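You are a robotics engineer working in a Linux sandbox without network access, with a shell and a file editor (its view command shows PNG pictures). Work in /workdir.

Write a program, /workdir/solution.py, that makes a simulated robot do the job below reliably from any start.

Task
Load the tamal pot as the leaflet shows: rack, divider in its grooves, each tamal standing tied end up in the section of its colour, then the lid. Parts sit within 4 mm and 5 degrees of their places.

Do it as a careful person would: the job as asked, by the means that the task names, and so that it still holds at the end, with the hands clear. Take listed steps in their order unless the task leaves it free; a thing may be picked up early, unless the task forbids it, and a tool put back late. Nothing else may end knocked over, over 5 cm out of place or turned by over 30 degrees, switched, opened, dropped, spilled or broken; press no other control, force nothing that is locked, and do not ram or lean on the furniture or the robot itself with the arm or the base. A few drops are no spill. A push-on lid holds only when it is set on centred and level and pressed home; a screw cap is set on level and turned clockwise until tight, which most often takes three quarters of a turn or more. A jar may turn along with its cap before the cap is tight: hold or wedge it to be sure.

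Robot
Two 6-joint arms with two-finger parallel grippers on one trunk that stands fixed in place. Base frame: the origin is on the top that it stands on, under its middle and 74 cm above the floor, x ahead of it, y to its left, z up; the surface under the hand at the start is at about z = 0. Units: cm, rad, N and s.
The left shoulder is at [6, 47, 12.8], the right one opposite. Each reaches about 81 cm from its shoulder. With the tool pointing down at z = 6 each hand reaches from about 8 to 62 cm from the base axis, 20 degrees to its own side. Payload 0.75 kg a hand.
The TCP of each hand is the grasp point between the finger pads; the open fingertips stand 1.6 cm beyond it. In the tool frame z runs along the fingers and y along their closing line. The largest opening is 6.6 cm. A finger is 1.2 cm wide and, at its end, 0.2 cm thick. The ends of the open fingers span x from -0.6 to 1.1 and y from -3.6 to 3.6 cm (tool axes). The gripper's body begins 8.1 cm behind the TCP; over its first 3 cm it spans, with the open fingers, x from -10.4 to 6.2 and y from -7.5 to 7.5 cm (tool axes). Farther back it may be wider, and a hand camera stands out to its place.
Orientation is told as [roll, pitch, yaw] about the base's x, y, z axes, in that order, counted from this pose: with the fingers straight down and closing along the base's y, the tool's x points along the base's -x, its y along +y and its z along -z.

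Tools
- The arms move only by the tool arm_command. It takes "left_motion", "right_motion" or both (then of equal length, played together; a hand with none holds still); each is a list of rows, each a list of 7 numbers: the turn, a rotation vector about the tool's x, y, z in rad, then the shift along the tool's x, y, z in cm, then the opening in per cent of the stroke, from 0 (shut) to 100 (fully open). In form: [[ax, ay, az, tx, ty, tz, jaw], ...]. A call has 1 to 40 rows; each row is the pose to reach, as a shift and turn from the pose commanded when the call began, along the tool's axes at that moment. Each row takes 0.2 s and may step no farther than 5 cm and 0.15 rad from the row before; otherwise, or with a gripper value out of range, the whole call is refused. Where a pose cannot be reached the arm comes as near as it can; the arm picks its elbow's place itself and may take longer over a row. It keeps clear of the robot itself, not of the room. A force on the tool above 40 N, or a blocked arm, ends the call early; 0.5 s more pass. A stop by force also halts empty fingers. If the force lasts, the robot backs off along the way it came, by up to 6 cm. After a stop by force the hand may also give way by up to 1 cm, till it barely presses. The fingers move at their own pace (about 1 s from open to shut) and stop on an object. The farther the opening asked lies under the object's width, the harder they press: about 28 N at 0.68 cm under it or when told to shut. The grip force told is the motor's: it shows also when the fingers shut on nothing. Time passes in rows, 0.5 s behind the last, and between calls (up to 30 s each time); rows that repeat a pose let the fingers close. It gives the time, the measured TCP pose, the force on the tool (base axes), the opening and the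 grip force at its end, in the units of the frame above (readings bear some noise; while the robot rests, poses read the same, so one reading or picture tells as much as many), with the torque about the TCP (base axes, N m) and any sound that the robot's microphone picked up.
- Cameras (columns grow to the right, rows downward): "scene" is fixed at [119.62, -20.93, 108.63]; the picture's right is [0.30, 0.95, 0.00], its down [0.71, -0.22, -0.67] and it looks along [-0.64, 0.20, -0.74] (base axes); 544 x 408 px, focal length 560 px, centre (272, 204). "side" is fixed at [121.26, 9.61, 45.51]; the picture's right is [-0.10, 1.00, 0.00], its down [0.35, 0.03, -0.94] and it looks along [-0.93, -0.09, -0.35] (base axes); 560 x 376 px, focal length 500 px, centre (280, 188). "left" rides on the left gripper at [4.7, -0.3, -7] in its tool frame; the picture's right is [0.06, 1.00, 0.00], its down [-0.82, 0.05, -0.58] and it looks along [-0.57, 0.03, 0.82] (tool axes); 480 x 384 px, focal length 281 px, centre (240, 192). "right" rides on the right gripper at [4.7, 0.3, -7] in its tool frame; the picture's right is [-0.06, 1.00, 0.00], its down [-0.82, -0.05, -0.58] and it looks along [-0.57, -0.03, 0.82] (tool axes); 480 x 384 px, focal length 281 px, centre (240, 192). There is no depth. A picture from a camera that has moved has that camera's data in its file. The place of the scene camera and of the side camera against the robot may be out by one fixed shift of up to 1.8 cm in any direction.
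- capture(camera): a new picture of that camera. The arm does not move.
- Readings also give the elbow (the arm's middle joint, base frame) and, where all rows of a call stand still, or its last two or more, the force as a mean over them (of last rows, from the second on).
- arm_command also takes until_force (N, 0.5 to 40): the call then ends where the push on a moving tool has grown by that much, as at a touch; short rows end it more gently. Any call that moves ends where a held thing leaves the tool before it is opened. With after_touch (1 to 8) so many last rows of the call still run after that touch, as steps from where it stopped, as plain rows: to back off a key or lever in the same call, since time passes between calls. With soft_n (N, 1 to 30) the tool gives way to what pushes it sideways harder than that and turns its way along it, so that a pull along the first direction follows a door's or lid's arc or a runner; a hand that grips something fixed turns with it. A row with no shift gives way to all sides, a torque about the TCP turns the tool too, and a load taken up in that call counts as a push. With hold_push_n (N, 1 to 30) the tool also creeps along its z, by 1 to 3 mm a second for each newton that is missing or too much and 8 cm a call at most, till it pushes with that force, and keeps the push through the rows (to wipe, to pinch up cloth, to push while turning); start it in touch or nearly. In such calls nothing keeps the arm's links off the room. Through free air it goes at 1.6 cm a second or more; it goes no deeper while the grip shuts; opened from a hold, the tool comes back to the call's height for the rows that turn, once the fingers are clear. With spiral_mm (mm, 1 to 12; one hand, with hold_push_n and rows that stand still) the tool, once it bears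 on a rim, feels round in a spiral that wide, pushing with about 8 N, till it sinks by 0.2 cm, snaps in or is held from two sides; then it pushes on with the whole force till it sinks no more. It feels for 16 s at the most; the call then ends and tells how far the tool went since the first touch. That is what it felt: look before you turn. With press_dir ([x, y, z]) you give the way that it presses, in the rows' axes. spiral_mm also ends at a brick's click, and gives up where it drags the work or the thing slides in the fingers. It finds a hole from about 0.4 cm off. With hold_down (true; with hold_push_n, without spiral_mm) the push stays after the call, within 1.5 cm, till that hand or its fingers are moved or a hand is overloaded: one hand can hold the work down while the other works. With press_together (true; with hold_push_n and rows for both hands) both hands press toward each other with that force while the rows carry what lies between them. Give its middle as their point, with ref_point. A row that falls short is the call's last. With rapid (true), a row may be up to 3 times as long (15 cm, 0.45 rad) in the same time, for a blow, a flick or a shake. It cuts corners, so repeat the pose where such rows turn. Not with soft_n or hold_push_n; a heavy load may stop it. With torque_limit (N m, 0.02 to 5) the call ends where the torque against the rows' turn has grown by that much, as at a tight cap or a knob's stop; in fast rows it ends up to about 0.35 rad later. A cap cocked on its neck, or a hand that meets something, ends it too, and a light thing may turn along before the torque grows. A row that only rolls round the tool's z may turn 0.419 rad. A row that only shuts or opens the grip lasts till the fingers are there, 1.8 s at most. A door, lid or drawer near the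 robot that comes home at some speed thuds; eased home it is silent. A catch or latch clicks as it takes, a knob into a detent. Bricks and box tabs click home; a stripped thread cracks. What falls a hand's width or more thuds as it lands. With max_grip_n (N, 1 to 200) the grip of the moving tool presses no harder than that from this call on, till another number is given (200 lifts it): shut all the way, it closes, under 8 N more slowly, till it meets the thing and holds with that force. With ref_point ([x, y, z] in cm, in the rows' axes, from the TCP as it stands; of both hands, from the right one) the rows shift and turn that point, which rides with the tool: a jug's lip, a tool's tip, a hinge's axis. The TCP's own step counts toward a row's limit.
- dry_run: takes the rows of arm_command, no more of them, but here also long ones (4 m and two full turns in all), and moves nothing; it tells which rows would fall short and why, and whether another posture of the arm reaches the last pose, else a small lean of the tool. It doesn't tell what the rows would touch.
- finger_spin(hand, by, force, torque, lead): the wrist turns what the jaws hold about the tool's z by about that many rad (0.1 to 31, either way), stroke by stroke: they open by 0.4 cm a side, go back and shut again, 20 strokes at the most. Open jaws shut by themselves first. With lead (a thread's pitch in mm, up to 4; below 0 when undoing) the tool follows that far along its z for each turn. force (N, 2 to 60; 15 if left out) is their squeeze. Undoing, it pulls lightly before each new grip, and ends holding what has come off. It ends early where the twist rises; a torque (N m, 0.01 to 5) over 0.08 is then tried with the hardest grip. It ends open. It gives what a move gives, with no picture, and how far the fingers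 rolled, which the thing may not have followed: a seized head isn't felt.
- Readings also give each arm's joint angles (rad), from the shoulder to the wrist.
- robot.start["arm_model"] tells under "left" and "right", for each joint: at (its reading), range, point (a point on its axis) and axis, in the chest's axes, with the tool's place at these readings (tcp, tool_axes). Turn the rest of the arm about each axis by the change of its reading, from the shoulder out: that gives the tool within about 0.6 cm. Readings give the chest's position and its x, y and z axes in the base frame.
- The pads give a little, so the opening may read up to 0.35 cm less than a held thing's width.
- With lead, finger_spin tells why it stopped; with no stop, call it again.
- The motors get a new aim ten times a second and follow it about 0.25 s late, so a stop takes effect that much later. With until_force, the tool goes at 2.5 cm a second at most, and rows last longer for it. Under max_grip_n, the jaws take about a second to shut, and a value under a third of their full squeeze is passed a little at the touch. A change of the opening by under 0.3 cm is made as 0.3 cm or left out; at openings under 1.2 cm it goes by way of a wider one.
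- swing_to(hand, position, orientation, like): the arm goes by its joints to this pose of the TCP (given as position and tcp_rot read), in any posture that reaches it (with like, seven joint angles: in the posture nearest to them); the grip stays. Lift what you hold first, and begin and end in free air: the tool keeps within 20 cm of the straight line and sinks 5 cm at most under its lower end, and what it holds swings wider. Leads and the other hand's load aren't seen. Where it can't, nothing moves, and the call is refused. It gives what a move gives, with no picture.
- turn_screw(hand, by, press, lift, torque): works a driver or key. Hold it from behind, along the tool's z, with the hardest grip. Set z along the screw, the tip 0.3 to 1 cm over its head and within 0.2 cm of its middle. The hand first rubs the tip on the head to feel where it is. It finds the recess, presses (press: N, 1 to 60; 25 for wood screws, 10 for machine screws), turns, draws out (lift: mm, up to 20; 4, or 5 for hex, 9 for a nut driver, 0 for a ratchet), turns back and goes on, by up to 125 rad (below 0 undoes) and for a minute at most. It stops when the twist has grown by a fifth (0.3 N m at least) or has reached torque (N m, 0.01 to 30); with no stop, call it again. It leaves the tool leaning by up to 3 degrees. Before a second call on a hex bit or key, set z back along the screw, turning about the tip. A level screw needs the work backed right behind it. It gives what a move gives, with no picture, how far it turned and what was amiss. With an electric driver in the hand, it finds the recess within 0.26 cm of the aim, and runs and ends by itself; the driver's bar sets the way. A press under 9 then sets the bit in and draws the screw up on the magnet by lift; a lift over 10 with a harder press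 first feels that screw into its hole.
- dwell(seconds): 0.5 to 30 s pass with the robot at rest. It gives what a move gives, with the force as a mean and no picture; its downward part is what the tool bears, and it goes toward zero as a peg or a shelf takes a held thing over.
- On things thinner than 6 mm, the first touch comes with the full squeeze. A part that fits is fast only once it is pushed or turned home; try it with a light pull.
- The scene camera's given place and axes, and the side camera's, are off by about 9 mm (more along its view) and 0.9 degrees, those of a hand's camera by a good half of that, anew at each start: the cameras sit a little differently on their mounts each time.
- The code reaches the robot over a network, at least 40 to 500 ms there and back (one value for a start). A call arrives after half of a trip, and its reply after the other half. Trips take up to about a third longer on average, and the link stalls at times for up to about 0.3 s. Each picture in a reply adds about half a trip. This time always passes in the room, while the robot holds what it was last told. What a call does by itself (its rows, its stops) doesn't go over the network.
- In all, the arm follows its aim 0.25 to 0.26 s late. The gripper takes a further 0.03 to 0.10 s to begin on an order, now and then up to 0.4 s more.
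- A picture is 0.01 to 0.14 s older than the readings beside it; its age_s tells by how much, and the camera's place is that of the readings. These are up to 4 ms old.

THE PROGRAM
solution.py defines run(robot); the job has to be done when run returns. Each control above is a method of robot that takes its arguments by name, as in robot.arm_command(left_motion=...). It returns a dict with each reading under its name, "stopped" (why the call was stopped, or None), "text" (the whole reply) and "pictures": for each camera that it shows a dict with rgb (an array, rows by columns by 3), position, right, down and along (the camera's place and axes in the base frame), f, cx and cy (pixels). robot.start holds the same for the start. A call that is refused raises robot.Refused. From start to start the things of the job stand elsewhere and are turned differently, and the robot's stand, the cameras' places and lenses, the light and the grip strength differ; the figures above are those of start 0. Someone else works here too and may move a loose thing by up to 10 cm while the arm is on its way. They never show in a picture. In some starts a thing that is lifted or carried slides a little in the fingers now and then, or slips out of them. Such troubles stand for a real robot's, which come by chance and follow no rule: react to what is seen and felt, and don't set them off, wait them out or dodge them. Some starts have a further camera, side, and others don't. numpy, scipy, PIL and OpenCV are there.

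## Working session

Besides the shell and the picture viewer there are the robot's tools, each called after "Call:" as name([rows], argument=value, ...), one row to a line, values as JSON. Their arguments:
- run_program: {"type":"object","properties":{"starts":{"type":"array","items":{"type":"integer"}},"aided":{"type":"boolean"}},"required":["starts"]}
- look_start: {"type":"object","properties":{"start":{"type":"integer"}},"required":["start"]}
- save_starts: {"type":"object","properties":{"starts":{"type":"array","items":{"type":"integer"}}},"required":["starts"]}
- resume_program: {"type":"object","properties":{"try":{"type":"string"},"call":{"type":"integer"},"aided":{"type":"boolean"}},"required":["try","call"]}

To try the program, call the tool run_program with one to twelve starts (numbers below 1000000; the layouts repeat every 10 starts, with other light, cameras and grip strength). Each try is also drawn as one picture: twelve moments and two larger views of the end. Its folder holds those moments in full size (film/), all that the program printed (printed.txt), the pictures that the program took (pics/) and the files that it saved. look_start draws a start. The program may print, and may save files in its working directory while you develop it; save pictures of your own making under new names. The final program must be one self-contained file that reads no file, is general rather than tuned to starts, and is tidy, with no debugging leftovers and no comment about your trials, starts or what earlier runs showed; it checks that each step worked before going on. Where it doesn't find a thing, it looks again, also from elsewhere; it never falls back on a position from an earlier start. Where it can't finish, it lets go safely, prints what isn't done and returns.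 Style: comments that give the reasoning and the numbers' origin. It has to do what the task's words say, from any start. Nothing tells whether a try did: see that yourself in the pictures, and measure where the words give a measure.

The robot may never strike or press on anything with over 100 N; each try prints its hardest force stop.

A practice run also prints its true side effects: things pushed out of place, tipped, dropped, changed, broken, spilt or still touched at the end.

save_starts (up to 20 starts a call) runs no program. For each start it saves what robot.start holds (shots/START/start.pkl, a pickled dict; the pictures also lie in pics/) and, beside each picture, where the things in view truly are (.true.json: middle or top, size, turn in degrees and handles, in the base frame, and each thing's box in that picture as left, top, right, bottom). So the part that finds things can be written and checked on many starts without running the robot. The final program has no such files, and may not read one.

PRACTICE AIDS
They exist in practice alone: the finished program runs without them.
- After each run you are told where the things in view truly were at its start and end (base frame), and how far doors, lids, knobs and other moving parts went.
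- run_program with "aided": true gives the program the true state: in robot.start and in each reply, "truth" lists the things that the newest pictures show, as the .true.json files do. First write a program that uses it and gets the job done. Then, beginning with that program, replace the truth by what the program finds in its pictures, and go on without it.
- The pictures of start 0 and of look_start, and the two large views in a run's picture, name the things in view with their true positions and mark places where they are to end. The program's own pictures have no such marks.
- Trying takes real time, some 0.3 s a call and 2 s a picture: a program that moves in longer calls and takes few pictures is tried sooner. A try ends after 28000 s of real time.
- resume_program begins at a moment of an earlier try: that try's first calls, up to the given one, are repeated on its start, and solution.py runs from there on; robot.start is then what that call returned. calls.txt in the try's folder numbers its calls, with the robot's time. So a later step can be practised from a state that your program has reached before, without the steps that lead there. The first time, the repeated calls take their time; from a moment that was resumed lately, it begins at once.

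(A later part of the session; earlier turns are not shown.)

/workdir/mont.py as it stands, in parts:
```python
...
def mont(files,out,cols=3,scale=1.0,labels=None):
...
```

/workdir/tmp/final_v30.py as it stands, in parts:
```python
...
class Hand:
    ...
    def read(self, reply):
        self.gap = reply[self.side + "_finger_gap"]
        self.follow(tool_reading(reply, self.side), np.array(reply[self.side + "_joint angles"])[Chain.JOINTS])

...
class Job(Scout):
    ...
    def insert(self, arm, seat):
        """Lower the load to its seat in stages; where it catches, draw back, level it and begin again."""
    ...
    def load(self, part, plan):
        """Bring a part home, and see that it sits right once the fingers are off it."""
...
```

Call:
run_program(starts=[11,12,14,15,18,19], aided=true)

```text
start 11: the program ran to its end; ended at 988 s after 480 calls; force stops 0; side effects: none; picture: runs/034_start11/film.png
truly, at the start (base frame, cm): steaming rack middle [42.8, -18.0, 7.5], turned 135.0 degrees; pot divider middle [50.2, 3.2, 5.8], turned -165.0 degrees; green tamal middle [13.4, 19.1, 6.4], turned 135.0 degrees; green tamal middle [22.6, 19.8, 6.4], turned 135.0 degrees; green tamal middle [4.2, 18.4, 6.4], turned 135.0 degrees; red tamal middle [14.1, 28.3, 6.4], turned 135.0 degrees; red tamal middle [12.7, 9.9, 6.4], turned 135.0 degrees; red tamal middle [17.7, 14.8, 6.4], turned 135.0 degrees; pink tamal middle [18.4, 24.0, 6.4], turned 135.0 degrees; pink tamal middle [9.2, 23.3, 6.4], turned 135.0 degrees; pink tamal middle [8.5, 14.1, 6.4], turned 135.0 degrees; domed lid middle [62.8, -16.8, 5.0], turned 135.0 degrees; tamal pot middle [27.9, -1.1, 7.0], turned 135.0 degrees; tamal work board middle [36.4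, -0.4, 1.5], turned 135.0 degrees; leaflet middle [20.9, -30.4, 13.3], turned 132.0 degrees
truly, at the end (base frame, cm): steaming rack middle [27.9, -1.1, 7.9], turned 135.0 degrees; pot divider middle [25.9, -0.4, 8.8], turned -105.0 degrees; green tamal middle [24.9, -3.8, 9.4], turned 44.0 degrees; green tamal middle [22.2, -2.2, 9.4], turned -103.0 degrees; green tamal middle [27.0, -6.7, 9.4], turned 46.0 degrees; red tamal middle [31.4, -1.9, 9.4], turned 165.0 degrees; red tamal middle [33.2, 1.0, 9.4], turned 164.0 degrees; red tamal middle [31.5, -5.5, 9.4], turned 167.0 degrees; pink tamal middle [26.8, 2.7, 9.4], turned -77.0 degrees; pink tamal middle [29.9, 4.3, 9.4], turned -76.0 degrees; pink tamal middle [23.2, 2.5, 9.4], turned 105.0 degrees; domed lid middle [28.0, -1.2, 15.6], turned 135.0 degrees; leaflet middle [20.9, -30.4, 13.3], turned 132.0 degrees; tamal pot middle [27.9, -1.1, 7.0], turned 135.0 degrees; tamal work board middle [36.4, -0.4, 1.5], turned 135.0 degrees
79 INJECT divider [48.1  2.6 14.7]
82 Beginning anew: injected slip.
149 INJECT green tamal [23.3 20.  19.7]
152 Beginning anew: injected slip.
480 The pot is loaded and closed.
480 calls 480 cpu 166

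start 12: the program ran to its end; ended at 1118 s after 533 calls; force stops 0; side effects: none; picture: runs/034_start12/film.png
truly, at the start (base frame, cm): steaming rack middle [42.8, -18.0, 7.5], turned 135.0 degrees; pot divider middle [50.2, 3.2, 5.8], turned -165.0 degrees; green tamal middle [13.4, 19.1, 6.4], turned 135.0 degrees; green tamal middle [22.6, 19.8, 6.4], turned 135.0 degrees; green tamal middle [4.2, 18.4, 6.4], turned 135.0 degrees; red tamal middle [14.1, 28.3, 6.4], turned 135.0 degrees; red tamal middle [12.7, 9.9, 6.4], turned 135.0 degrees; red tamal middle [17.7, 14.8, 6.4], turned 135.0 degrees; pink tamal middle [18.4, 24.0, 6.4], turned 135.0 degrees; pink tamal middle [9.2, 23.3, 6.4], turned 135.0 degrees; pink tamal middle [8.5, 14.1, 6.4], turned 135.0 degrees; domed lid middle [62.8, -16.8, 5.0], turned 135.0 degrees; leaflet middle [21.1, -28.3, 14.2], turned 120.0 degrees; tamal pot middle [28.0, -1.1, 7.0], turned 135.0 degrees; tamal work board middle [36.4, -0.4, 1.5], turned 135.0 degrees
truly, at the end (base frame, cm): steaming rack middle [28.0, -1.0, 7.9], turned 135.0 degrees; pot divider middle [26.0, -0.6, 8.8], turned -104.0 degrees; green tamal middle [22.3, -2.0, 9.4], turned 26.0 degrees; green tamal middle [27.1, -6.5, 9.4], turned -135.0 degrees; green tamal middle [25.1, -3.6, 9.4], turned 22.0 degrees; red tamal middle [31.8, -1.9, 9.4], turned 165.0 degrees; red tamal middle [33.2, 1.1, 9.4], turned 165.0 degrees; red tamal middle [31.7, -5.5, 9.4], turned 166.0 degrees; pink tamal middle [30.1, 4.3, 9.4], turned -76.0 degrees; pink tamal middle [23.3, 2.8, 9.4], turned -71.0 degrees; pink tamal middle [27.0, 2.5, 9.4], turned -75.0 degrees; domed lid middle [28.1, -1.1, 15.6], turned -165.0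 degrees; leaflet middle [21.1, -28.3, 14.2], turned 120.0 degrees; tamal pot middle [28.0, -1.1, 7.0], turned 135.0 degrees; tamal work board middle [36.4, -0.3, 1.5], turned 135.0 degrees
139 INJECT green tamal [ 6.  17.9 13.2]
142 Beginning anew: injected slip.
159 Beginning anew: the left arm was left short of its aim.
243 INJECT green tamal [14.8 17.9 12.7]
246 Beginning anew: injected slip.
412 Beginning anew: the pink tamal is no longer where it was.
533 The pot is loaded and closed.
533 calls 533 cpu 215

start 14: the program ran to its end; ended at 1517 s after 677 calls; force stops 0; side effects: none; picture: runs/034_start14/film.png
truly, at the start (base frame, cm): steaming rack middle [42.8, -18.0, 7.5], turned 135.0 degrees; pot divider middle [50.2, 3.2, 5.8], turned -165.0 degrees; green tamal middle [13.4, 19.1, 6.4], turned 135.0 degrees; green tamal middle [22.6, 19.8, 6.4], turned 135.0 degrees; green tamal middle [4.2, 18.4, 6.4], turned 135.0 degrees; red tamal middle [14.1, 28.3, 6.4], turned 135.0 degrees; red tamal middle [12.7, 9.9, 6.4], turned 135.0 degrees; red tamal middle [17.7, 14.8, 6.4], turned 135.0 degrees; pink tamal middle [18.4, 24.0, 6.4], turned 135.0 degrees; pink tamal middle [9.2, 23.3, 6.4], turned 135.0 degrees; pink tamal middle [8.5, 14.1, 6.4], turned 135.0 degrees; domed lid middle [62.8, -16.8, 5.0], turned 135.0 degrees; leaflet middle [24.4, -30.6, 13.3], turned 132.0 degrees; tamal work board middle [36.4, -0.4, 1.5], turned 135.0 degrees; tamal pot middle [27.9, -1.1, 7.0], turned 135.0 degrees
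truly, at the end (base frame, cm): steaming rack middle [27.8, -1.1, 7.9], turned 136.0 degrees; pot divider middle [25.8, -0.6, 8.8], turned -105.0 degrees; green tamal middle [22.1, -2.1, 9.4], turned 37.0 degrees; green tamal middle [24.9, -3.8, 9.4], turned -141.0 degrees; green tamal middle [26.8, -6.6, 9.4], turned 44.0 degrees; red tamal middle [31.2, -5.4, 9.4], turned 164.0 degrees; red tamal middle [31.6, -2.1, 9.4], turned 166.0 degrees; red tamal middle [33.2, 1.0, 9.4], turned 169.0 degrees; pink tamal middle [29.9, 3.9, 9.4], turned 22.0 degrees; pink tamal middle [26.9, 2.7, 9.4], turned -79.0 degrees; pink tamal middle [23.3, 2.5, 9.4], turned 113.0 degrees; domed lid middle [27.9, -1.1, 15.6], turned 133.0 degrees; leaflet middle [24.4, -30.6, 13.3], turned 132.0 degrees; tamal pot middle [27.8, -1.1, 7.0], turned 135.0 degrees; tamal work board middle [36.4, -0.4, 1.5], turned 135.0 degrees
162 INJECT green tamal [14.6 17.3 12.9]
165 Beginning anew: injected slip.
214 INJECT red tamal [18.6 14.8 15.8]
217 Beginning anew: injected slip.
267 Beginning anew: the red tamal is no longer where it was.
390 Beginning anew: the pink tamal is no longer where it was.
404 Beginning anew: the pink tamal is no longer where it was.
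457 STOP stopped in row 5 (left hand): the force on the tool changed by as much as was asked
536 Beginning anew: the pink tamal is no longer where it was.
575 Beginning anew: the pink tamal is no longer where it was.
589 Beginning anew: the pink tamal is no longer where it was.
641 STOP stopped in row 10 (right hand): the held thing left the tool
642 Beginning anew: the right arm was stopped in row 10 (right hand): the held thing left the tool.
677 The pot is loaded and closed.
677 calls 677 cpu 356

start 15: the program ran to its end; ended at 1524 s after 596 calls; force stops 0; side effects: ts pink0 broken; picture: runs/034_start15/film.png
truly, at the start (base frame, cm): steaming rack middle [42.8, -18.0, 7.5], turned 135.0 degrees; pot divider middle [50.2, 3.2, 5.8], turned -165.0 degrees; green tamal middle [13.4, 19.1, 6.4], turned 135.0 degrees; green tamal middle [22.6, 19.8, 6.4], turned 135.0 degrees; green tamal middle [4.2, 18.4, 6.4], turned 135.0 degrees; red tamal middle [14.1, 28.3, 6.4], turned 135.0 degrees; red tamal middle [12.7, 9.9, 6.4], turned 135.0 degrees; red tamal middle [17.7, 14.8, 6.4], turned 135.0 degrees; pink tamal middle [18.4, 24.0, 6.4], turned 135.0 degrees; pink tamal middle [9.2, 23.3, 6.4], turned 135.0 degrees; pink tamal middle [8.5, 14.1, 6.4], turned 135.0 degrees; domed lid middle [62.8, -16.8, 5.0], turned 135.0 degrees; tamal pot middle [27.9, -1.1, 7.0], turned 135.0 degrees; tamal work board middle [36.4, -0.4, 1.5], turned 135.0 degrees; leaflet middle [21.4, -27.7, 13.3], turned 140.0 degrees
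truly, at the end (base frame, cm): steaming rack middle [27.9, -1.1, 7.9], turned 136.0 degrees; pot divider middle [25.9, -0.6, 8.8], turned -105.0 degrees; green tamal middle [22.1, -2.1, 9.4], turned 45.0 degrees; green tamal middle [27.0, -6.8, 9.4], turned -125.0 degrees; green tamal middle [25.2, -3.8, 9.4], turned 46.0 degrees; red tamal middle [31.4, -5.4, 9.4], turned 166.0 degrees; red tamal middle [33.2, 1.0, 9.4], turned 166.0 degrees; red tamal middle [31.7, -2.2, 9.4], turned 169.0 degrees; pink tamal middle [18.5, 27.9, 4.3], turned -175.0 degrees; pink tamal middle [30.0, 4.1, 9.4], turned -74.0 degrees; pink tamal middle [26.5, 2.5, 9.4], turned 158.0 degrees; domed lid middle [62.8, -16.8, 5.0], turned 135.0 degrees; leaflet middle [21.4, -27.7, 13.3], turned 140.0 degrees; tamal pot middle [27.9, -1.1, 7.0], turned 135.0 degrees; tamal work board middle [36.4, -0.4, 1.5], turned 135.0 degrees
122 INJECT green tamal [23.6 17.3 19.6]
125 Beginning anew: injected slip.
191 INJECT green tamal [14.8 16.7 12.8]
194 Beginning anew: injected slip.
418 Beginning anew: the pink tamal has slid too far to be put in.
467 Beginning anew: the pink tamal is no longer where it was.
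487 Beginning anew: no arm can take the pink tamal.
496 Beginning anew: no arm can take the pink tamal.
505 Beginning anew: no arm can take the pink tamal.
514 Beginning anew: no arm can take the pink tamal.
523 Beginning anew: no arm can take the pink tamal.
532 Beginning anew: no arm can take the pink tamal.
541 Beginning anew: no arm can take the pink tamal.
550 Beginning anew: no arm can take the pink tamal.
559 Beginning anew: no arm can take the pink tamal.
568 Beginning anew: no arm can take the pink tamal.
577 Beginning anew: no arm can take the pink tamal.
586 Beginning anew: no arm can take the pink tamal.
595 Beginning anew: no arm can take the pink tamal.
596 Not in place: pink tamal, lid.
596 calls 596 cpu 485

start 18: the program ran to its end; ended at 905 s after 461 calls; force stops 0; side effects: none; picture: runs/034_start18/film.png
truly, at the start (base frame, cm): steaming rack middle [42.8, -18.0, 7.5], turned 135.0 degrees; pot divider middle [50.2, 3.2, 5.8], turned -165.0 degrees; green tamal middle [13.4, 19.1, 6.4], turned 135.0 degrees; green tamal middle [22.6, 19.8, 6.4], turned 135.0 degrees; green tamal middle [4.2, 18.4, 6.4], turned 135.0 degrees; red tamal middle [14.1, 28.3, 6.4], turned 135.0 degrees; red tamal middle [12.7, 9.9, 6.4], turned 135.0 degrees; red tamal middle [17.7, 14.8, 6.4], turned 135.0 degrees; pink tamal middle [18.4, 24.0, 6.4], turned 135.0 degrees; pink tamal middle [9.2, 23.3, 6.4], turned 135.0 degrees; pink tamal middle [8.5, 14.1, 6.4], turned 135.0 degrees; domed lid middle [62.8, -16.8, 5.0], turned 135.0 degrees; tamal pot middle [27.9, -1.1, 7.0], turned 135.0 degrees; tamal work board middle [36.4, -0.4, 1.5], turned 135.0 degrees; leaflet middle [14.6, -24.8, 13.3], turned 147.0 degrees
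truly, at the end (base frame, cm): steaming rack middle [27.8, -1.1, 7.9], turned 139.0 degrees; pot divider middle [25.8, -0.5, 8.8], turned -105.0 degrees; green tamal middle [22.1, -2.1, 9.4], turned 41.0 degrees; green tamal middle [27.0, -6.9, 9.4], turned -136.0 degrees; green tamal middle [24.9, -4.1, 9.4], turned 45.0 degrees; red tamal middle [31.3, -2.1, 9.4], turned 164.0 degrees; red tamal middle [33.1, 1.0, 9.4], turned 165.0 degrees; red tamal middle [31.2, -5.5, 9.4], turned 167.0 degrees; pink tamal middle [30.1, 4.3, 9.4], turned -75.0 degrees; pink tamal middle [26.9, 2.5, 9.4], turned -71.0 degrees; pink tamal middle [23.1, 2.4, 9.4], turned 105.0 degrees; domed lid middle [27.9, -1.1, 15.6], turned 136.0 degrees; leaflet middle [14.6, -24.8, 13.3], turned 147.0 degrees; tamal pot middle [27.9, -1.1, 7.0], turned 135.0 degrees; tamal work board middle [36.4, -0.4, 1.5], turned 135.0 degrees
34 INJECT rack [ 41.8 -18.   17.7]
37 Beginning anew: injected slip.
184 INJECT green tamal [13.7 18.5 12.5]
187 Beginning anew: injected slip.
413 Beginning anew: the lid is no longer where it was.
461 The pot is loaded and closed.
461 calls 461 cpu 168

start 19: the program ran to its end; ended at 3337 s after 1247 calls; force stops 0; side effects: none; picture: runs/034_start19/film.png
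truly, at the start (base frame, cm): steaming rack middle [42.8, -18.0, 7.5], turned 135.0 degrees; pot divider middle [50.2, 3.2, 5.8], turned -165.0 degrees; green tamal middle [13.4, 19.1, 6.4], turned 135.0 degrees; green tamal middle [22.6, 19.8, 6.4], turned 135.0 degrees; green tamal middle [4.2, 18.4, 6.4], turned 135.0 degrees; red tamal middle [14.1, 28.3, 6.4], turned 135.0 degrees; red tamal middle [12.7, 9.9, 6.4], turned 135.0 degrees; red tamal middle [17.7, 14.8, 6.4], turned 135.0 degrees; pink tamal middle [18.4, 24.0, 6.4], turned 135.0 degrees; pink tamal middle [9.2, 23.3, 6.4], turned 135.0 degrees; pink tamal middle [8.5, 14.1, 6.4], turned 135.0 degrees; domed lid middle [62.8, -16.8, 5.0], turned 135.0 degrees; tamal pot middle [27.9, -1.1, 7.0], turned 135.0 degrees; tamal work board middle [36.4, -0.4, 1.5], turned 135.0 degrees; leaflet middle [18.7, -20.8, 13.3], turned 136.0 degrees
truly, at the end (base frame, cm): pot divider middle [25.8, -0.8, 8.8], turned -105.0 degrees; green tamal middle [25.3, -4.0, 9.4], turned -53.0 degrees; green tamal middle [27.2, -6.9, 9.4], turned 47.0 degrees; green tamal middle [22.2, -2.1, 9.4], turned 108.0 degrees; red tamal middle [31.7, -2.4, 9.4], turned -15.0 degrees; red tamal middle [33.1, 0.7, 9.4], turned 168.0 degrees; red tamal middle [31.5, -6.0, 9.4], turned 167.0 degrees; pink tamal middle [49.6, 2.1, 6.4], turned 154.0 degrees; pink tamal middle [30.2, 4.4, 9.4], turned 144.0 degrees; pink tamal middle [8.5, 14.1, 6.4], turned 135.0 degrees; domed lid middle [62.8, -16.8, 5.0], turned 135.0 degrees; leaflet middle [18.7, -20.8, 13.3], turned 136.0 degrees; tamal pot middle [27.9, -1.3, 7.0], turned 135.0 degrees; tamal work board middle [36.4, -0.4, 1.5], turned 135.0 degrees
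159 INJECT green tamal [ 5.3 17.9 12.6]
162 Beginning anew: injected slip.
183 STOP stopped in row 7 (left hand): the held thing left the tool
184 Beginning anew: the left arm was stopped in row 7 (left hand): the held thing left the tool.
274 INJECT green tamal [13.4 17.8 15.7]
277 Beginning anew: injected slip.
290 Beginning anew: no arm can take the green tamal.
366 Beginning anew: the pink tamal is no longer where it was.
406 Beginning anew: the pink tamal is no longer where it was.
454 Beginning anew: the pink tamal is no longer where it was.
468 Beginning anew: the pink tamal is no longer where it was.
588 Beginning anew: the pink tamal is no longer where it was.
638 Beginning anew: the pink tamal is no longer where it was.
728 Beginning anew: the pink tamal is no longer where it was.
778 Beginning anew: the pink tamal is no longer where it was.
792 Beginning anew: the pink tamal is no longer where it was.
877 STOP stopped in row 7 (left hand): the force on the tool changed by as much as was asked
928 Beginning anew: no arm can take the pink tamal.
963 STOP stopped in row 4 (left hand): the force on the tool changed by as much as was asked
970 STOP stopped in row 9 (left hand): the force on the tool changed by as much as was asked
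975 STOP stopped in row 4 (left hand): the force on the tool changed by as much as was asked
985 STOP stopped in row 4 (left hand): the force on the tool changed by as much as was asked
1032 Beginning anew: no arm can take the pink tamal.
1042 Beginning anew: no arm can take the pink tamal.
1052 Beginning anew: no arm can take the pink tamal.
1062 Beginning anew: no arm can take the pink tamal.
1071 Beginning anew: no arm can take the pink tamal.
1081 Beginning anew: no arm can take the pink tamal.
1095 Beginning anew: the pink tamal is no longer where it was.
1108 Beginning anew: the pink tamal is no longer where it was.
1117 Beginning anew: no arm can take the pink tamal.
1131 Beginning anew: the pink tamal is no longer where it was.
1247 Giving up: the pink tamal is nowhere to be seen.
1247 Not in place: pink tamal, lid.
1247 calls 1247 cpu 1250
```

```bash
cd /workdir && ls runs/034_start14 && cat dev/pr.sh && dev/pr.sh 034_start14 370 680 | cut -c1-420 | head -120
```

```text
calls.txt
film
film.png
log.pkl
notes.txt
pics
printed.txt
solution.py
#!/bin/sh
# pr.sh RUN from to : compact log
f=$(ls -d /workdir/runs/$1* | head -1)
awk -v a=${2:-0} -v b=${3:-99999} '{ if ($1 ~ /^[0-9]+$/) n=$1; if (n>=a && n<=b) print }' $f/notes.txt | sed -E 's/\|see d[0-9.]* sc[0-9.]* +(pot|rack) sh0.[6-9][0-9]* su[0-4][0-9.]* +//g; s/\|glance [a-z]+ 0.[5-9][0-9]* //g; s/(divider|rack|lid|[a-z]+ tamal) sh/sh/g; s/Beginning anew: //; s/  +/ /g' | grep -vE '^[0-9]+ *$' | cut -c1-${W:-260}
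370 |see d0.22 sc0.65 sh0.71 su1.1 
372 |see d0.10 sc0.72 sh0.76 su1.1 
373 |gap 2.71
375 |gap 2.71 |load sc0.70 ang1 [-0.12 0. 0.41] sh0.72 su1.5 
378 |gap 2.71 |load sc0.63 ang2 [ 0.04 -0. -0.14] sh0.85 su1.0 sh0.68 su1.7 |at [-1.95 3.06 14.63] tilt [-0.29 0.35] yaw 120.1 [-0.7, 2.7, -2.5]
379 |to [-1.95 3.38 4.3 ]
381 |land [-0.01 0.15 0.13]
385 |see d0.23 sc0.36 sh0.74 su1.0 |see d0.22 sc0.43 sh0.57 su1.4 |home [-1.95 3.24 3.08] tilt [-0.39 0.89] yaw 120.2
== pink tamal risk 4.0 left yaw -133 lean 25 seat -120 [18.55 24.49 1.21]
390 |see d0.23 sc0.22 pink tamal NO 
TROUBLE 
!! the pink tamal is no longer where it was.
392 |glance leaflet 0.76
394 |see d0.38 sc0.21 pink tamal NO |see d0.33 sc0.00 pink tamal NO 
396 |see d0.35 sc0.49 sh0.00 su0.0 REJ |see d0.26 sc0.32 sh0.54 su1.0 |see d0.15 sc0.38 pot sh0.00 su0.0 REJ
398 |see d0.36 sc0.22 pink tamal NO |see d0.25 sc0.00 pink tamal NO |see d0.33 sc0.28 pot NO
400 |see d0.38 sc0.24 sh0.58 su0.9 |see d0.21 sc0.29 sh0.38 su1.5 |hunt pink tamal sc0.33 [17.66 25.94 7.81] axis [ 0.12 -0.23 -0.97] 
== RESCUE pink tamal risk 34.7 left lean 150 at 2.4 tool [-0.25 0.13 -0.96] end [47.41 -2.45 2.7 ] 90.0 [-0. -0.87 -0.5 ]
404 |see d0.40 sc0.26 sh0.24 su4.4 REJ 
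TROUBLE 
!! the pink tamal is no longer where it was.
406 |glance leaflet 0.75
408 |see d0.28 sc0.24 sh0.42 su1.5 |see d0.12 sc0.00 pink tamal NO 
410 |see d0.23 sc0.49 sh0.45 su1.2 |see d0.11 sc0.40 sh0.61 su1.5 
412 |see d0.24 sc0.18 pink tamal NO |see d0.25 sc0.00 pink tamal NO |see d0.32 sc0.25 pot NO
414 |see d0.28 sc0.17 pink tamal NO |see d0.31 sc0.26 sh0.43 su1.0 |hunt pink tamal sc0.36 [18.13 24.92 7.8 ] axis [ 0.1 -0.06 -0.99] 
== RESCUE pink tamal risk 35.1 left lean 150 at 2.4 tool [-0.07 0.42 -0.9 ] end [47.41 -2.45 2.7 ] 90.0 [-0. -0.87 -0.5 ]
418 |see d0.40 sc0.44 sh0.68 su0.9 
421 |see d0.19 sc0.52 sh0.00 su0.0 REJ
422 |gap 2.83
424 |gap 2.81 |swing sc0.41 tilt 166 |load sc0.48 ang3 [ 0.19 -0.02 0.31] sh0.00 su0.0 REJ
425 |swing sc0.48 tilt 175 |load sc0.48 ang3 [ 0.19 -0.02 0.31] sh0.00 su0.0 REJ
428 |swing sc0.49 tilt 94 |load sc0.49 ang4 [0.24 0. 0.38] sh0.50 su1.3 
429 |see d0.47 sc0.28 sh0.38 su5.9 
433 |swing sc0.34 tilt 94 |load sc0.33 ang9 [-0.08 -0. 0.53] sh0.44 su2.1 
434 |see d0.67 sc0.34 sh0.34 su2.3 REJ
438 |swing sc0.34 tilt 102 |load sc0.43 ang3 [-0.25 0. 1.08] sh0.38 su1.7 REJ |down [ 0.12 -0.06 0.86] 0.48978281676297963
440 |see d1.08 sc0.34 sh0.42 su2.2 
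443 |swing sc0.45 tilt 98 |load sc0.45 ang0 [ 0. -0. 0.] sh0.55 su1.9 
444 |see d0.30 sc0.34 sh0.29 su3.3 REJ
448 |swing sc0.40 tilt 91 |load sc0.44 ang4 [-0.15 -0. 0.48] sh0.45 su3.1 |down [ 0.01 -0.94 0.96] 5.715699053879947
450 |see d0.29 sc0.29 sh0.16 su1.1 REJ
454 |swing sc0.46 tilt 79 |load sc0.42 ang1 [-0.02 -0. 0.1 ] sh0.44 su1.8 
455 |see d0.30 sc0.25 sh0.15 su1.2 REJ
!! STOP stopped in row 5 (left hand): the force on the tool changed by as much as was asked
459 |swing sc0.42 tilt 92 |load sc0.45 ang9 [-0.05 -0. 0.19] sh0.00 su0.0 REJ |down [-0.03 -0.02 1.49] 0.5675120680438157
462 |glance leaflet 0.75
465 |see d0.27 sc0.21 pot NO |see d0.36 sc0.00 pink tamal NO |see d0.41 sc0.00 pink tamal NO
467 |see d0.32 sc0.03 pot NO |see d0.45 sc0.00 pink tamal NO |see d0.49 sc0.00 pink tamal NO
469 |see d0.32 sc0.21 pot NO |see d0.42 sc0.00 pink tamal NO |see d0.47 sc0.00 pink tamal NO
471 |see d0.16 sc0.00 pink tamal NO |see d0.17 sc0.00 pink tamal NO |hunt pink tamal sc0.55 [46.98 -9.04 2.58] axis [ 0.04 1. -0.02] 
== RESCUE pink tamal risk 12.5 left lean 45 at 4.2 tool [-0.03 -0.72 -0.7 ] end [51.13 2.27 1.2 ] 0.0 [ 0.35 -0.61 -0.71]
475 |see d0.63 sc0.43 sh0.62 su1.5 
478 |see d0.24 sc0.38 sh0.44 su4.3 
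480 |gap 2.79
482 |gap 2.79 |swing sc0.33 tilt 89 |load sc0.33 ang1 [ 0.26 0. -1. ] sh0.28 su1.9 REJ
483 |swing sc0.27 tilt 37 |load sc0.32 ang1 [ 0.26 0. -1. ] sh0.26 su1.1 REJ
486 |swing sc0.39 tilt 30 |load sc0.36 ang10 [-0.14 0. -0. ] sh0.00 su0.0 REJ
487 |see d1.56 sc0.59 sh0.75 su0.6 
492 |swing sc0.33 tilt 29 |load sc0.31 ang6 [-0.85 0.01 0.15] sh0.00 su0.0 REJ
493 |see d1.13 sc0.62 sh0.73 su0.5 
496 |swing sc0.32 tilt 0 |load sc0.34 ang1 [-0.29 -0. -0.56] sh0.31 su1.8 REJ |down [-0.08 -0.12 0.18] 0.45840933703077796
499 |glance leaflet 0.77
503 |see d0.32 sc0.27 pot NO |see d0.33 sc0.00 pink tamal NO |see d0.33 sc0.00 pink tamal NO
505 |see d0.18 sc0.00 pink tamal NO |see d0.21 sc0.00 pink tamal NO
507 |see d0.19 sc0.25 pot NO |see d0.25 sc0.00 pink tamal NO |see d0.26 sc0.00 pink tamal NO
509 |see d0.29 sc0.00 pot NO |see d0.33 sc0.00 pink tamal NO |see d0.32 sc0.00 pink tamal NO |hunt pink tamal sc0.56 [50.22 2.95 1.3 ] axis [ 0.08 -0.06 1. ] 
== pink tamal risk 13.9 left yaw -32 lean 30 seat -0 [50.69 2.6 1.27]
513 |see d0.40 sc0.55 sh0.67 su1.0 
516 |see d0.18 sc0.71 sh0.64 su1.5 
518 |gap 2.21
520 |gap 2.21 |load sc0.60 ang1 [-0.04 0. 0.14] sh0.72 su1.9 
523 |gap 2.21 |load sc0.61 ang0 [ 0.24 0. -0.38] sh0.49 su1.3 sh0.80 su1.8 |at [-5.11 -2.5 14.89] tilt [-0.63 -0.24] yaw -1.6 [-1.0, 2.3, -2.2]
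524 |to [-5.27 -2.29 4.3 ]
526 |land [0.13 0.15 0.1 ]
530 |see d0.23 sc0.36 sh0.71 su1.3 |see d0.21 sc0.38 sh0.57 su0.7 |home [-5.07 -2.33 3.1 ] tilt [0.09 0.62] yaw -1.2
== pink tamal risk 4.0 left yaw -134 lean 20 seat -120 [ 9.43 23.64 1.18]
536 |see d0.25 sc0.24 sh0.36 su1.9 REJ 
TROUBLE 
!! the pink tamal is no longer where it was.
538 |glance leaflet 0.76
540 |see d0.34 sc0.26 sh0.53 su0.3 
542 |see d0.26 sc0.41 sh0.60 su4.5 |see d0.12 sc0.44 pot sh0.51 su3.9 
544 |see d0.25 sc0.17 pink tamal NO |see d0.32 sc0.21 pot NO
546 |see d0.31 sc0.13 pink tamal NO |see d0.42 sc0.00 pot NO |hunt pink tamal sc0.27 [ 9.46 25.01 2.12] axis [-0. -0.09 1. ] 
== pink tamal risk 4.0 left yaw -134 lean 20 seat -120 [ 9.46 24.5 2.1 ]
550 |see d0.40 sc0.36 sh0.69 su2.1 
554 |see d0.13 sc0.20 pink tamal NO
555 |gap 2.54
557 |gap 2.54 |load sc0.17 ang6 [-0.55 0.01 0.59]
560 |gap 2.46 |load sc0.58 ang0 [0.01 0. 0.63] sh0.86 su1.6 sh0.78 su1.6 |at [-2.08 -3.22 13.82] tilt [ 0.61 -0.89] yaw -120.4 [-2.0, 2.7, -1.8]
562 |to [-1.95 -3.38 4.3 ]
564 |land [0.1 0.28 0.24]
565 |land [0.13 0.28 0.24]
566 |land [0.05 0.13 0.23]
570 |see d0.23 sc0.49 sh0.81 su1.1 |see d0.22 sc0.43 sh0.76 su1.1 |home [-2.06 -3.34 3.14] tilt [ 0.25 -0.3 ] yaw -120.2
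== pink tamal risk 4.6 left yaw -134 lean 15 seat 60 [ 8.79 14.46 1.19]
575 |see d0.25 sc0.19 pink tamal NO 
TROUBLE 
!! the pink tamal is no longer where it was.
577 |glance leaflet 0.76
583 |see d0.29 sc0.27 pot NO
585 |see d0.37 sc0.05 pot NO |hunt pink tamal sc0.39 [ 8.86 15.86 7.05] axis [-0.02 -0.29 -0.96] 
== RESCUE pink tamal risk 36.0 left lean 150 at 2.4 tool [ 0.24 -0.66 -0.71] end [47.41 -2.45 2.7 ] 90.0 [-0. -0.87 -0.5 ]
589 |see d0.43 sc0.44 sh0.37 su1.5 REJ 
TROUBLE 
!! the pink tamal is no longer where it was.
591 |glance leaflet 0.76
598 |see d0.29 sc0.27 pot NO
600 |see d0.37 sc0.04 pot NO |hunt pink tamal sc0.33 [ 8.84 14.52 1.27] axis [ 0. -0. 1.] 
== pink tamal risk 4.6 left yaw -150 lean 15 seat 60 [ 8.84 14.52 1.27]
604 |see d0.40 sc0.25 sh0.60 su3.2 
607 |see d0.13 sc0.43 sh0.65 su1.4 
609 |gap 2.6
611 |gap 2.6 |load sc0.10 ang0 [-0.35 0. 0.27]
614 |gap 2.6 |load sc0.39 ang1 [-0.34 0. 0.29] sh0.80 su2.3 sh0.42 su2.5 |at [ 1.12 -6.3 14.55] tilt [-0.95 1.16] yaw 60.2 [-2.1, 3.6, -3.5]
615 |to [ 0.65 -5.71 4.3 ]
617 |land [0.12 0.08 0.34]
618 |land [0.15 0.09 0.28]
622 |see d0.23 sc0.45 sh0.74 su1.4 |see d0.21 sc0.31 sh0.56 su1.3 |home [ 0.81 -5.91 3.12] tilt [-0.43 0.26] yaw 60.8
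```

```bash
cd /workdir && ls runs/034_start14/pics | head -5; ls runs/034_start14/pics | wc -l; cat mont.py; cat > tmp/pinkview.py <<'EOF'
import sys,pickle,glob,numpy as np,cv2
sys.path.insert(0,'/workdir'); from mont import mont
G={}; exec(open('/workdir/tmp/final_v30.py').read(),G)
ims=[];labs=[]
for a in sys.argv[1:]:
    run,*calls=a.split(':')
    D=pickle.load(open(glob.glob(f'/workdir/runs/{run}*')[0]+'/log.pkl','rb'))
    for c in calls:
        n,k,r=D['log'][int(c)-1]; data=r['pictures'][k['camera']]
        p=G['Picture'](data,None)
        ims.append(data['rgb'][...,::-1].copy()); labs.append(run+' '+c)
        h=p.husks; ims.append((np.stack([h[2],h[0],h[1]],-1)*255).astype(np.uint8)); labs.append('husk')
mont(ims,'/workdir/tmp/m.png',4,1,labs)
EOF
python3 tmp/pinkview.py 034_start14:390:536:575:398 034_start19:366:406
```

```text
000_left.json
000_left.png
000_right.json
000_right.png
000_scene.json
574
import sys,cv2,numpy as np
def mont(files,out,cols=3,scale=1.0,labels=None):
    ims=[cv2.imread(f) if isinstance(f,str) else f for f in files]
    ims=[cv2.resize(i,None,fx=scale,fy=scale,interpolation=cv2.INTER_CUBIC if scale>1 else cv2.INTER_AREA) for i in ims]
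    h=max(i.shape[0] for i in ims); w=max(i.shape[1] for i in ims)
    rows=(len(ims)+cols-1)//cols
    M=np.zeros((rows*h,cols*w,3),np.uint8)
    for k,i in enumerate(ims):
        r,c=divmod(k,cols); M[r*h:r*h+i.shape[0],c*w:c*w+i.shape[1]]=i
        lab=labels[k] if labels else (files[k].replace('/pics','')[-28:] if isinstance(files[k],str) else str(k))
        cv2.putText(M,lab,(c*w+3,r*h+14),cv2.FONT_HERSHEY_SIMPLEX,0.45,(0,255,255),1)
    cv2.imwrite(out,M)
if __name__=='__main__':
    mont(sys.argv[4:],sys.argv[1],int(sys.argv[2]),float(sys.argv[3]))
```

View /workdir/tmp/m.png

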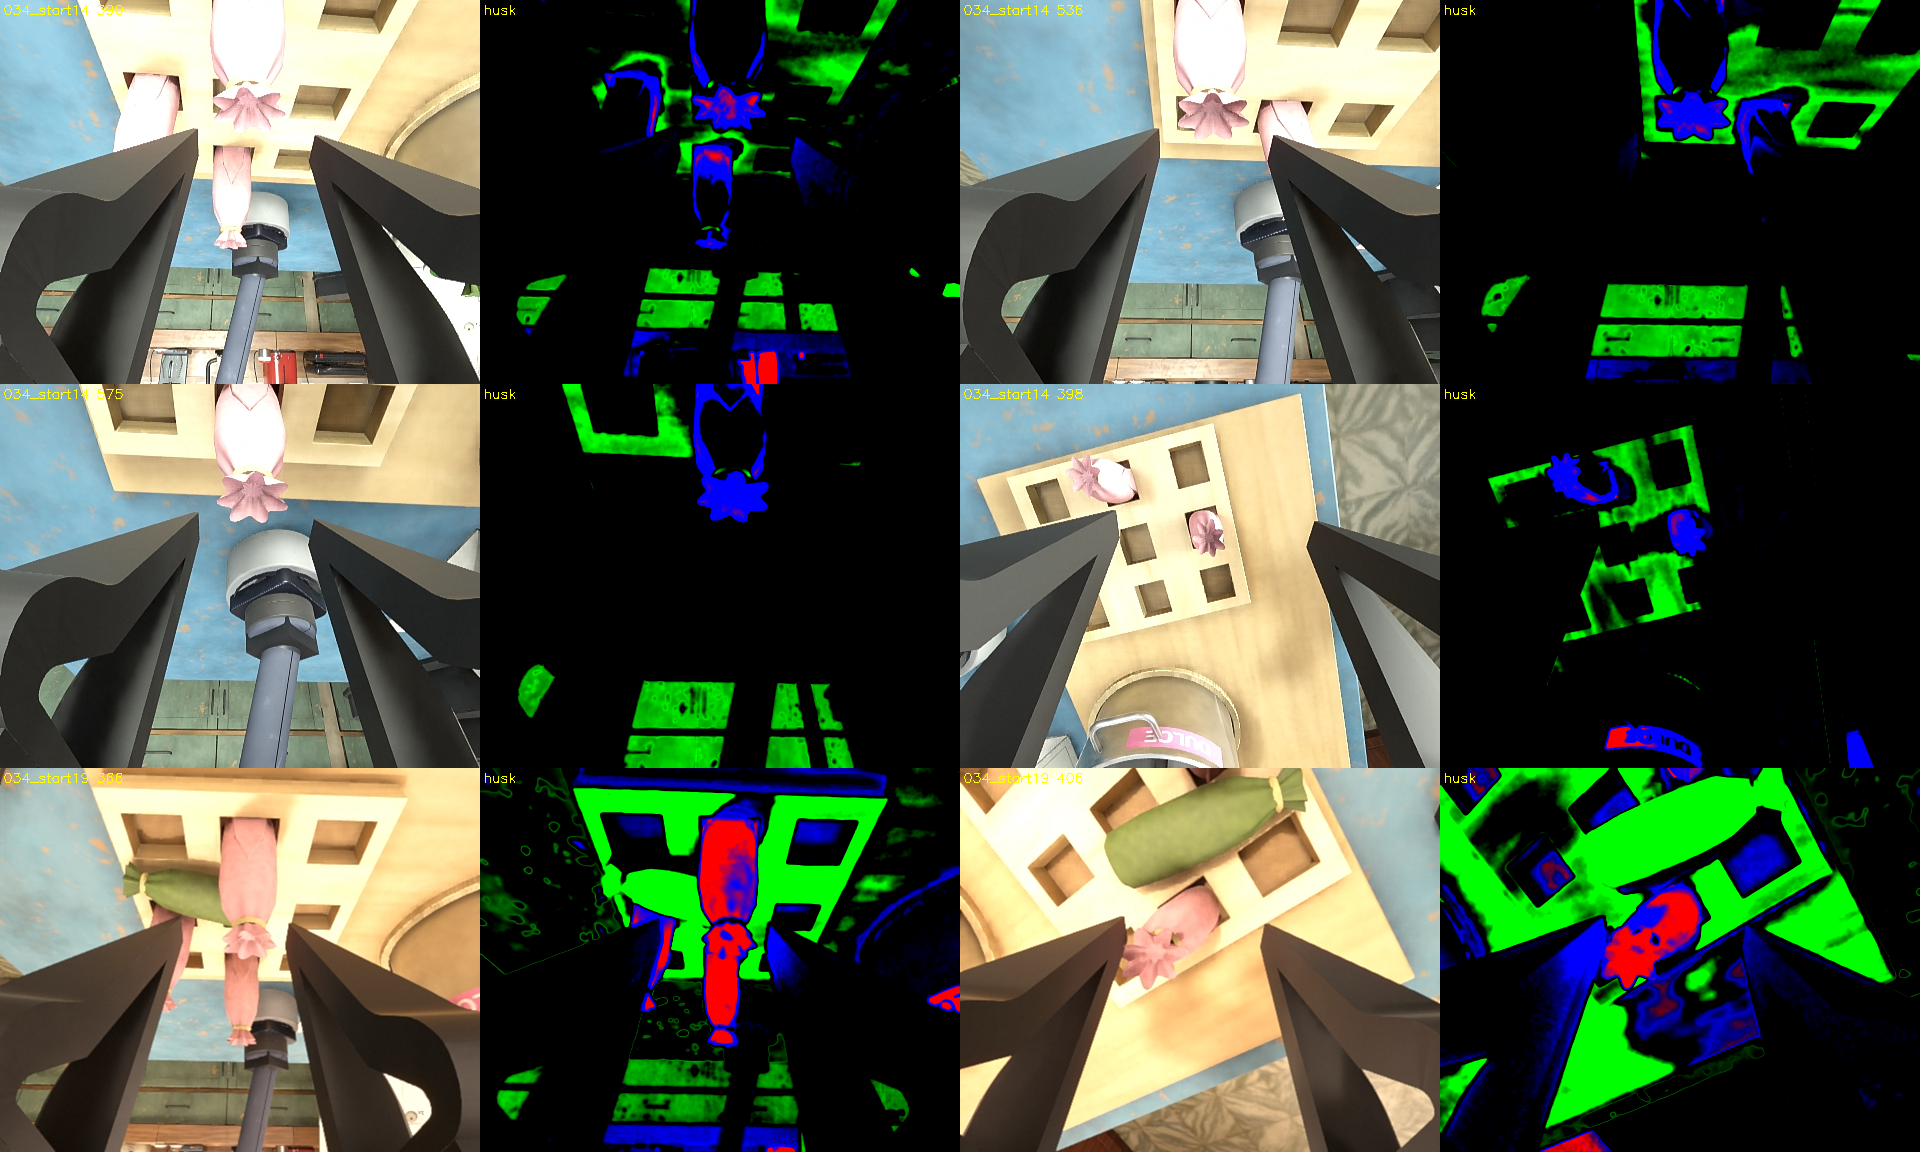

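```bash
cd /workdir && ls shots shots/* | head -40; dev/pr.sh 034_start15 405 490 | cut -c1-300
```

```text
shots:
0
10
11
12
14
15
16
18
19
2
3
4
5
6
7
8
9

shots/0:
pics
start.pkl

shots/10:
pics
start.pkl

shots/11:
pics
start.pkl

shots/12:
pics
start.pkl

shots/14:
pics
start.pkl

shots/15:
406 |see d0.18 sc0.00 pink tamal NO |hunt pink tamal sc0.39 [46.17 -8.06 1.84] axis [ 0.04 -0. 1. ] 
== pink tamal risk 4.8 right yaw 44 lean 30 seat -120 [46.43 -8.06 1.84]
410 |see d0.40 sc0.57 sh0.49 su1.7 
414 |see d0.18 sc0.49 sh0.33 su1.2 REJ
416 |gap 2.2
418 |gap 2.2 |load sc0.51 ang2 [-0.53 0.01 1.1 ] sh0.80 su1.8 
TROUBLE 
!! the pink tamal has slid too far to be put in.
419 |load sc0.66 ang0 [ 0.09 -0. -0.05] sh0.75 su0.5 
420 |see d0.24 sc0.49 sh0.36 su3.5 REJ
423 |load sc0.63 ang0 [-0. -0. -0.] sh0.73 su0.7 
424 |see d0.26 sc0.58 sh0.45 su3.3 
427 |load sc0.62 ang1 [-0.04 0. 0.13] sh0.75 su0.6 |down [ 0.19 0.16 -0.05] 0.3390937745282
431 |glance leaflet 0.73
433 |see d0.29 sc0.20 pot NO |see d0.41 sc0.00 pink tamal NO
435 |see d0.19 sc0.00 pink tamal NO
437 |see d0.26 sc0.19 pot NO |see d0.36 sc0.00 pink tamal NO
439 |see d0.18 sc0.00 pink tamal NO |hunt pink tamal sc0.47 [46.16 -8.75 1.55] axis [0.02 0.05 1. ] 
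== pink tamal risk 4.9 right yaw 41 lean 30 seat -120 [46.3 -8.44 1.54]
443 |see d0.40 sc0.56 sh0.55 su1.2 
446 |see d0.18 sc0.58 sh0.69 su3.1 
449 |gap 2.33
451 |gap 2.33 |load sc0.52 ang0 [ 0. 0. -0.] sh0.76 su1.2 
454 |gap 2.33 |load sc0.52 ang1 [ 0. 0. -0.] sh0.37 su1.2 REJ sh0.75 su0.6 |at [-2.19 -3.51 14.33] tilt [-0.22 0.09] yaw -119.9 [-0.1, -2.1, -0.5]
456 |to [-1.95 -3.38 4.3 ]
458 |land [-0.05 -0.1 0.27]
462 |see d0.23 sc0.27 sh0.65 su1.9 |see d0.22 sc0.41 sh0.53 su1.7 |home [-1.68 -3.5 3.17] tilt [ 0.52 -0.19] yaw -119.9
== pink tamal risk 5.1 left yaw 44 lean 10 seat 60 [ 9.08 14.49 1.25]
467 |see d0.23 sc0.00 pink tamal NO 
TROUBLE 
!! the pink tamal is no longer where it was.
469 |glance leaflet 0.76
475 |see d0.29 sc0.22 pot NO
477 |see d0.38 sc0.04 pot NO |hunt pink tamal sc0.25 [20.65 25.11 1.48] axis [-0.38 -0.15 0.91]
487 |hunt pink tamal sc0.40 [28.07 1.38 4.92] axis [-0.13 0.17 0.98] 
TROUBLE 
!! no arm can take the pink tamal.
488 |glance leaflet 0.77
```

Call:
save_starts(starts=[100,101,102,103,104,105,106,107,108,109,110,111,112,113,114,115,116,117,118,119])

```text
shots/100: start.pkl, pics/000_scene.true.json, pics/000_right.true.json, pics/000_left.true.json, pics/000_side.true.json
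start 101: the simulator could not run this start; take another
shots/102: start.pkl, pics/000_scene.true.json, pics/000_right.true.json, pics/000_left.true.json, pics/000_side.true.json
shots/103: start.pkl, pics/000_scene.true.json, pics/000_right.true.json, pics/000_left.true.json, pics/000_side.true.json
shots/104: start.pkl, pics/000_scene.true.json, pics/000_right.true.json, pics/000_left.true.json, pics/000_side.true.json
shots/105: start.pkl, pics/000_scene.true.json, pics/000_right.true.json, pics/000_left.true.json, pics/000_side.true.json
shots/106: start.pkl, pics/000_scene.true.json, pics/000_right.true.json, pics/000_left.true.json, pics/000_side.true.json
start 107: the simulator could not run this start; take another
shots/108: start.pkl, pics/000_scene.true.json, pics/000_right.true.json, pics/000_left.true.json, pics/000_side.true.json
shots/109: start.pkl, pics/000_scene.true.json, pics/000_right.true.json, pics/000_left.true.json, pics/000_side.true.json
shots/110: start.pkl, pics/000_scene.true.json, pics/000_right.true.json, pics/000_left.true.json, pics/000_side.true.json
shots/111: start.pkl, pics/000_scene.true.json, pics/000_right.true.json, pics/000_left.true.json, pics/000_side.true.json
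shots/112: start.pkl, pics/000_scene.true.json, pics/000_right.true.json, pics/000_left.true.json, pics/000_side.true.json
shots/113: start.pkl, pics/000_scene.true.json, pics/000_right.true.json, pics/000_left.true.json, pics/000_side.true.json
shots/114: start.pkl, pics/000_scene.true.json, pics/000_right.true.json, pics/000_left.true.json, pics/000_side.true.json
shots/115: start.pkl, pics/000_scene.true.json, pics/000_right.true.json, pics/000_left.true.json, pics/000_side.true.json
shots/116: start.pkl, pics/000_scene.true.json, pics/000_right.true.json, pics/000_left.true.json, pics/000_side.true.json
start 117: the simulator could not run this start; take another
shots/118: start.pkl, pics/000_scene.true.json, pics/000_right.true.json, pics/000_left.true.json, pics/000_side.true.json
shots/119: start.pkl, pics/000_scene.true.json, pics/000_right.true.json, pics/000_left.true.json, pics/000_side.true.json
```

```bash
cd /workdir && dev/pr.sh 034_start15 330 410 | cut -c1-300; python3 tmp/pinkview.py 034_start15:467:471:475:477:485:487
```

```text
332 |gap 2.64
334 |gap 2.64 |load sc0.58 ang3 [-0.34 0. 0.42] sh0.67 su1.7 
337 |gap 2.64 |load sc0.66 ang3 [ 0.08 0. -0.27] sh0.87 su0.9 sh0.62 su1.7 |at [-5.89 2.29 14.48] tilt [0.53 0.14] yaw -59.4 [2.1, -1.4, -0.3]
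340 |to [-5.27 2.29 4.3 ]
342 |land [0.1 0.07 0.15]
346 |see d0.23 sc0.49 sh0.67 su1.3 |see d0.22 sc0.56 sh0.76 su1.9 |home [-5.38 2.18 3.1 ] tilt [-0.48 0.27] yaw -59.7
== pink tamal risk 4.1 left yaw -136 lean 25 seat 60 [ 9.53 23.73 1.22]
351 |see d0.33 sc0.59 sh0.68 su1.3 
354 |see d0.11 sc0.71 sh0.80 su1.4 
357 |gap 2.67
359 |gap 2.67 |load sc0.68 ang0 [-0.32 -0. 0.26] sh0.73 su2.0 
362 |gap 2.67 |load sc0.62 ang2 [ 0.09 0. -0.04] sh0.80 su1.6 sh0.67 su2.0 |at [-5.15 -2.6 14.48] tilt [-0.38 0.91] yaw 60.6 [-0.6, -0.5, -1.2]
364 |to [-5.27 -2.29 4.3 ]
367 |land [0.08 0.15 0.24]
371 |see d0.23 sc0.44 sh0.79 su0.7 |see d0.21 sc0.33 sh0.62 su1.4 |home [-5.17 -2.15 3.09] tilt [-0.63 -0.3 ] yaw 60.0
== RESCUE pink tamal risk 10.8 left lean 60 at 6.3 tool [-0.62 -0.6 -0.5 ] end [46.91 -8.15 1.2 ] 0.0 [-0. -0.87 -0.5 ]
377 |see d0.24 sc0.30 sh0.56 su1.4 
380 |see d0.12 sc0.62 sh0.57 su2.2 
382 |gap 3.22
384 |gap 3.22 |load sc0.65 ang0 [ 0. 0. -0.] sh0.76 su0.9 
385 |load sc0.65 ang0 [-0.05 0. 0.09] sh0.76 su0.3 
387 |load sc0.63 ang0 [-0.05 0. 0.09] sh0.76 su0.8 
388 |see d0.37 sc0.57 sh0.90 su1.2 
391 |load sc0.63 ang0 [ 0.05 0. -0.09] sh0.76 su1.0 
392 |see d0.16 sc0.41 sh0.86 su1.1 
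394 |load sc0.63 ang0 [ 0.1 0. -0.17] sh0.82 su0.6 |down [0.02 0.09 0.22] 0.8541806532889498
397 |glance leaflet 0.74
400 |see d0.28 sc0.18 pot NO |see d0.37 sc0.00 pink tamal NO
402 |see d0.20 sc0.00 pink tamal NO
404 |see d0.26 sc0.19 pot NO |see d0.36 sc0.00 pink tamal NO
406 |see d0.18 sc0.00 pink tamal NO |hunt pink tamal sc0.39 [46.17 -8.06 1.84] axis [ 0.04 -0. 1. ] 
== pink tamal risk 4.8 right yaw 44 lean 30 seat -120 [46.43 -8.06 1.84]
410 |see d0.40 sc0.57 sh0.49 su1.7 
```

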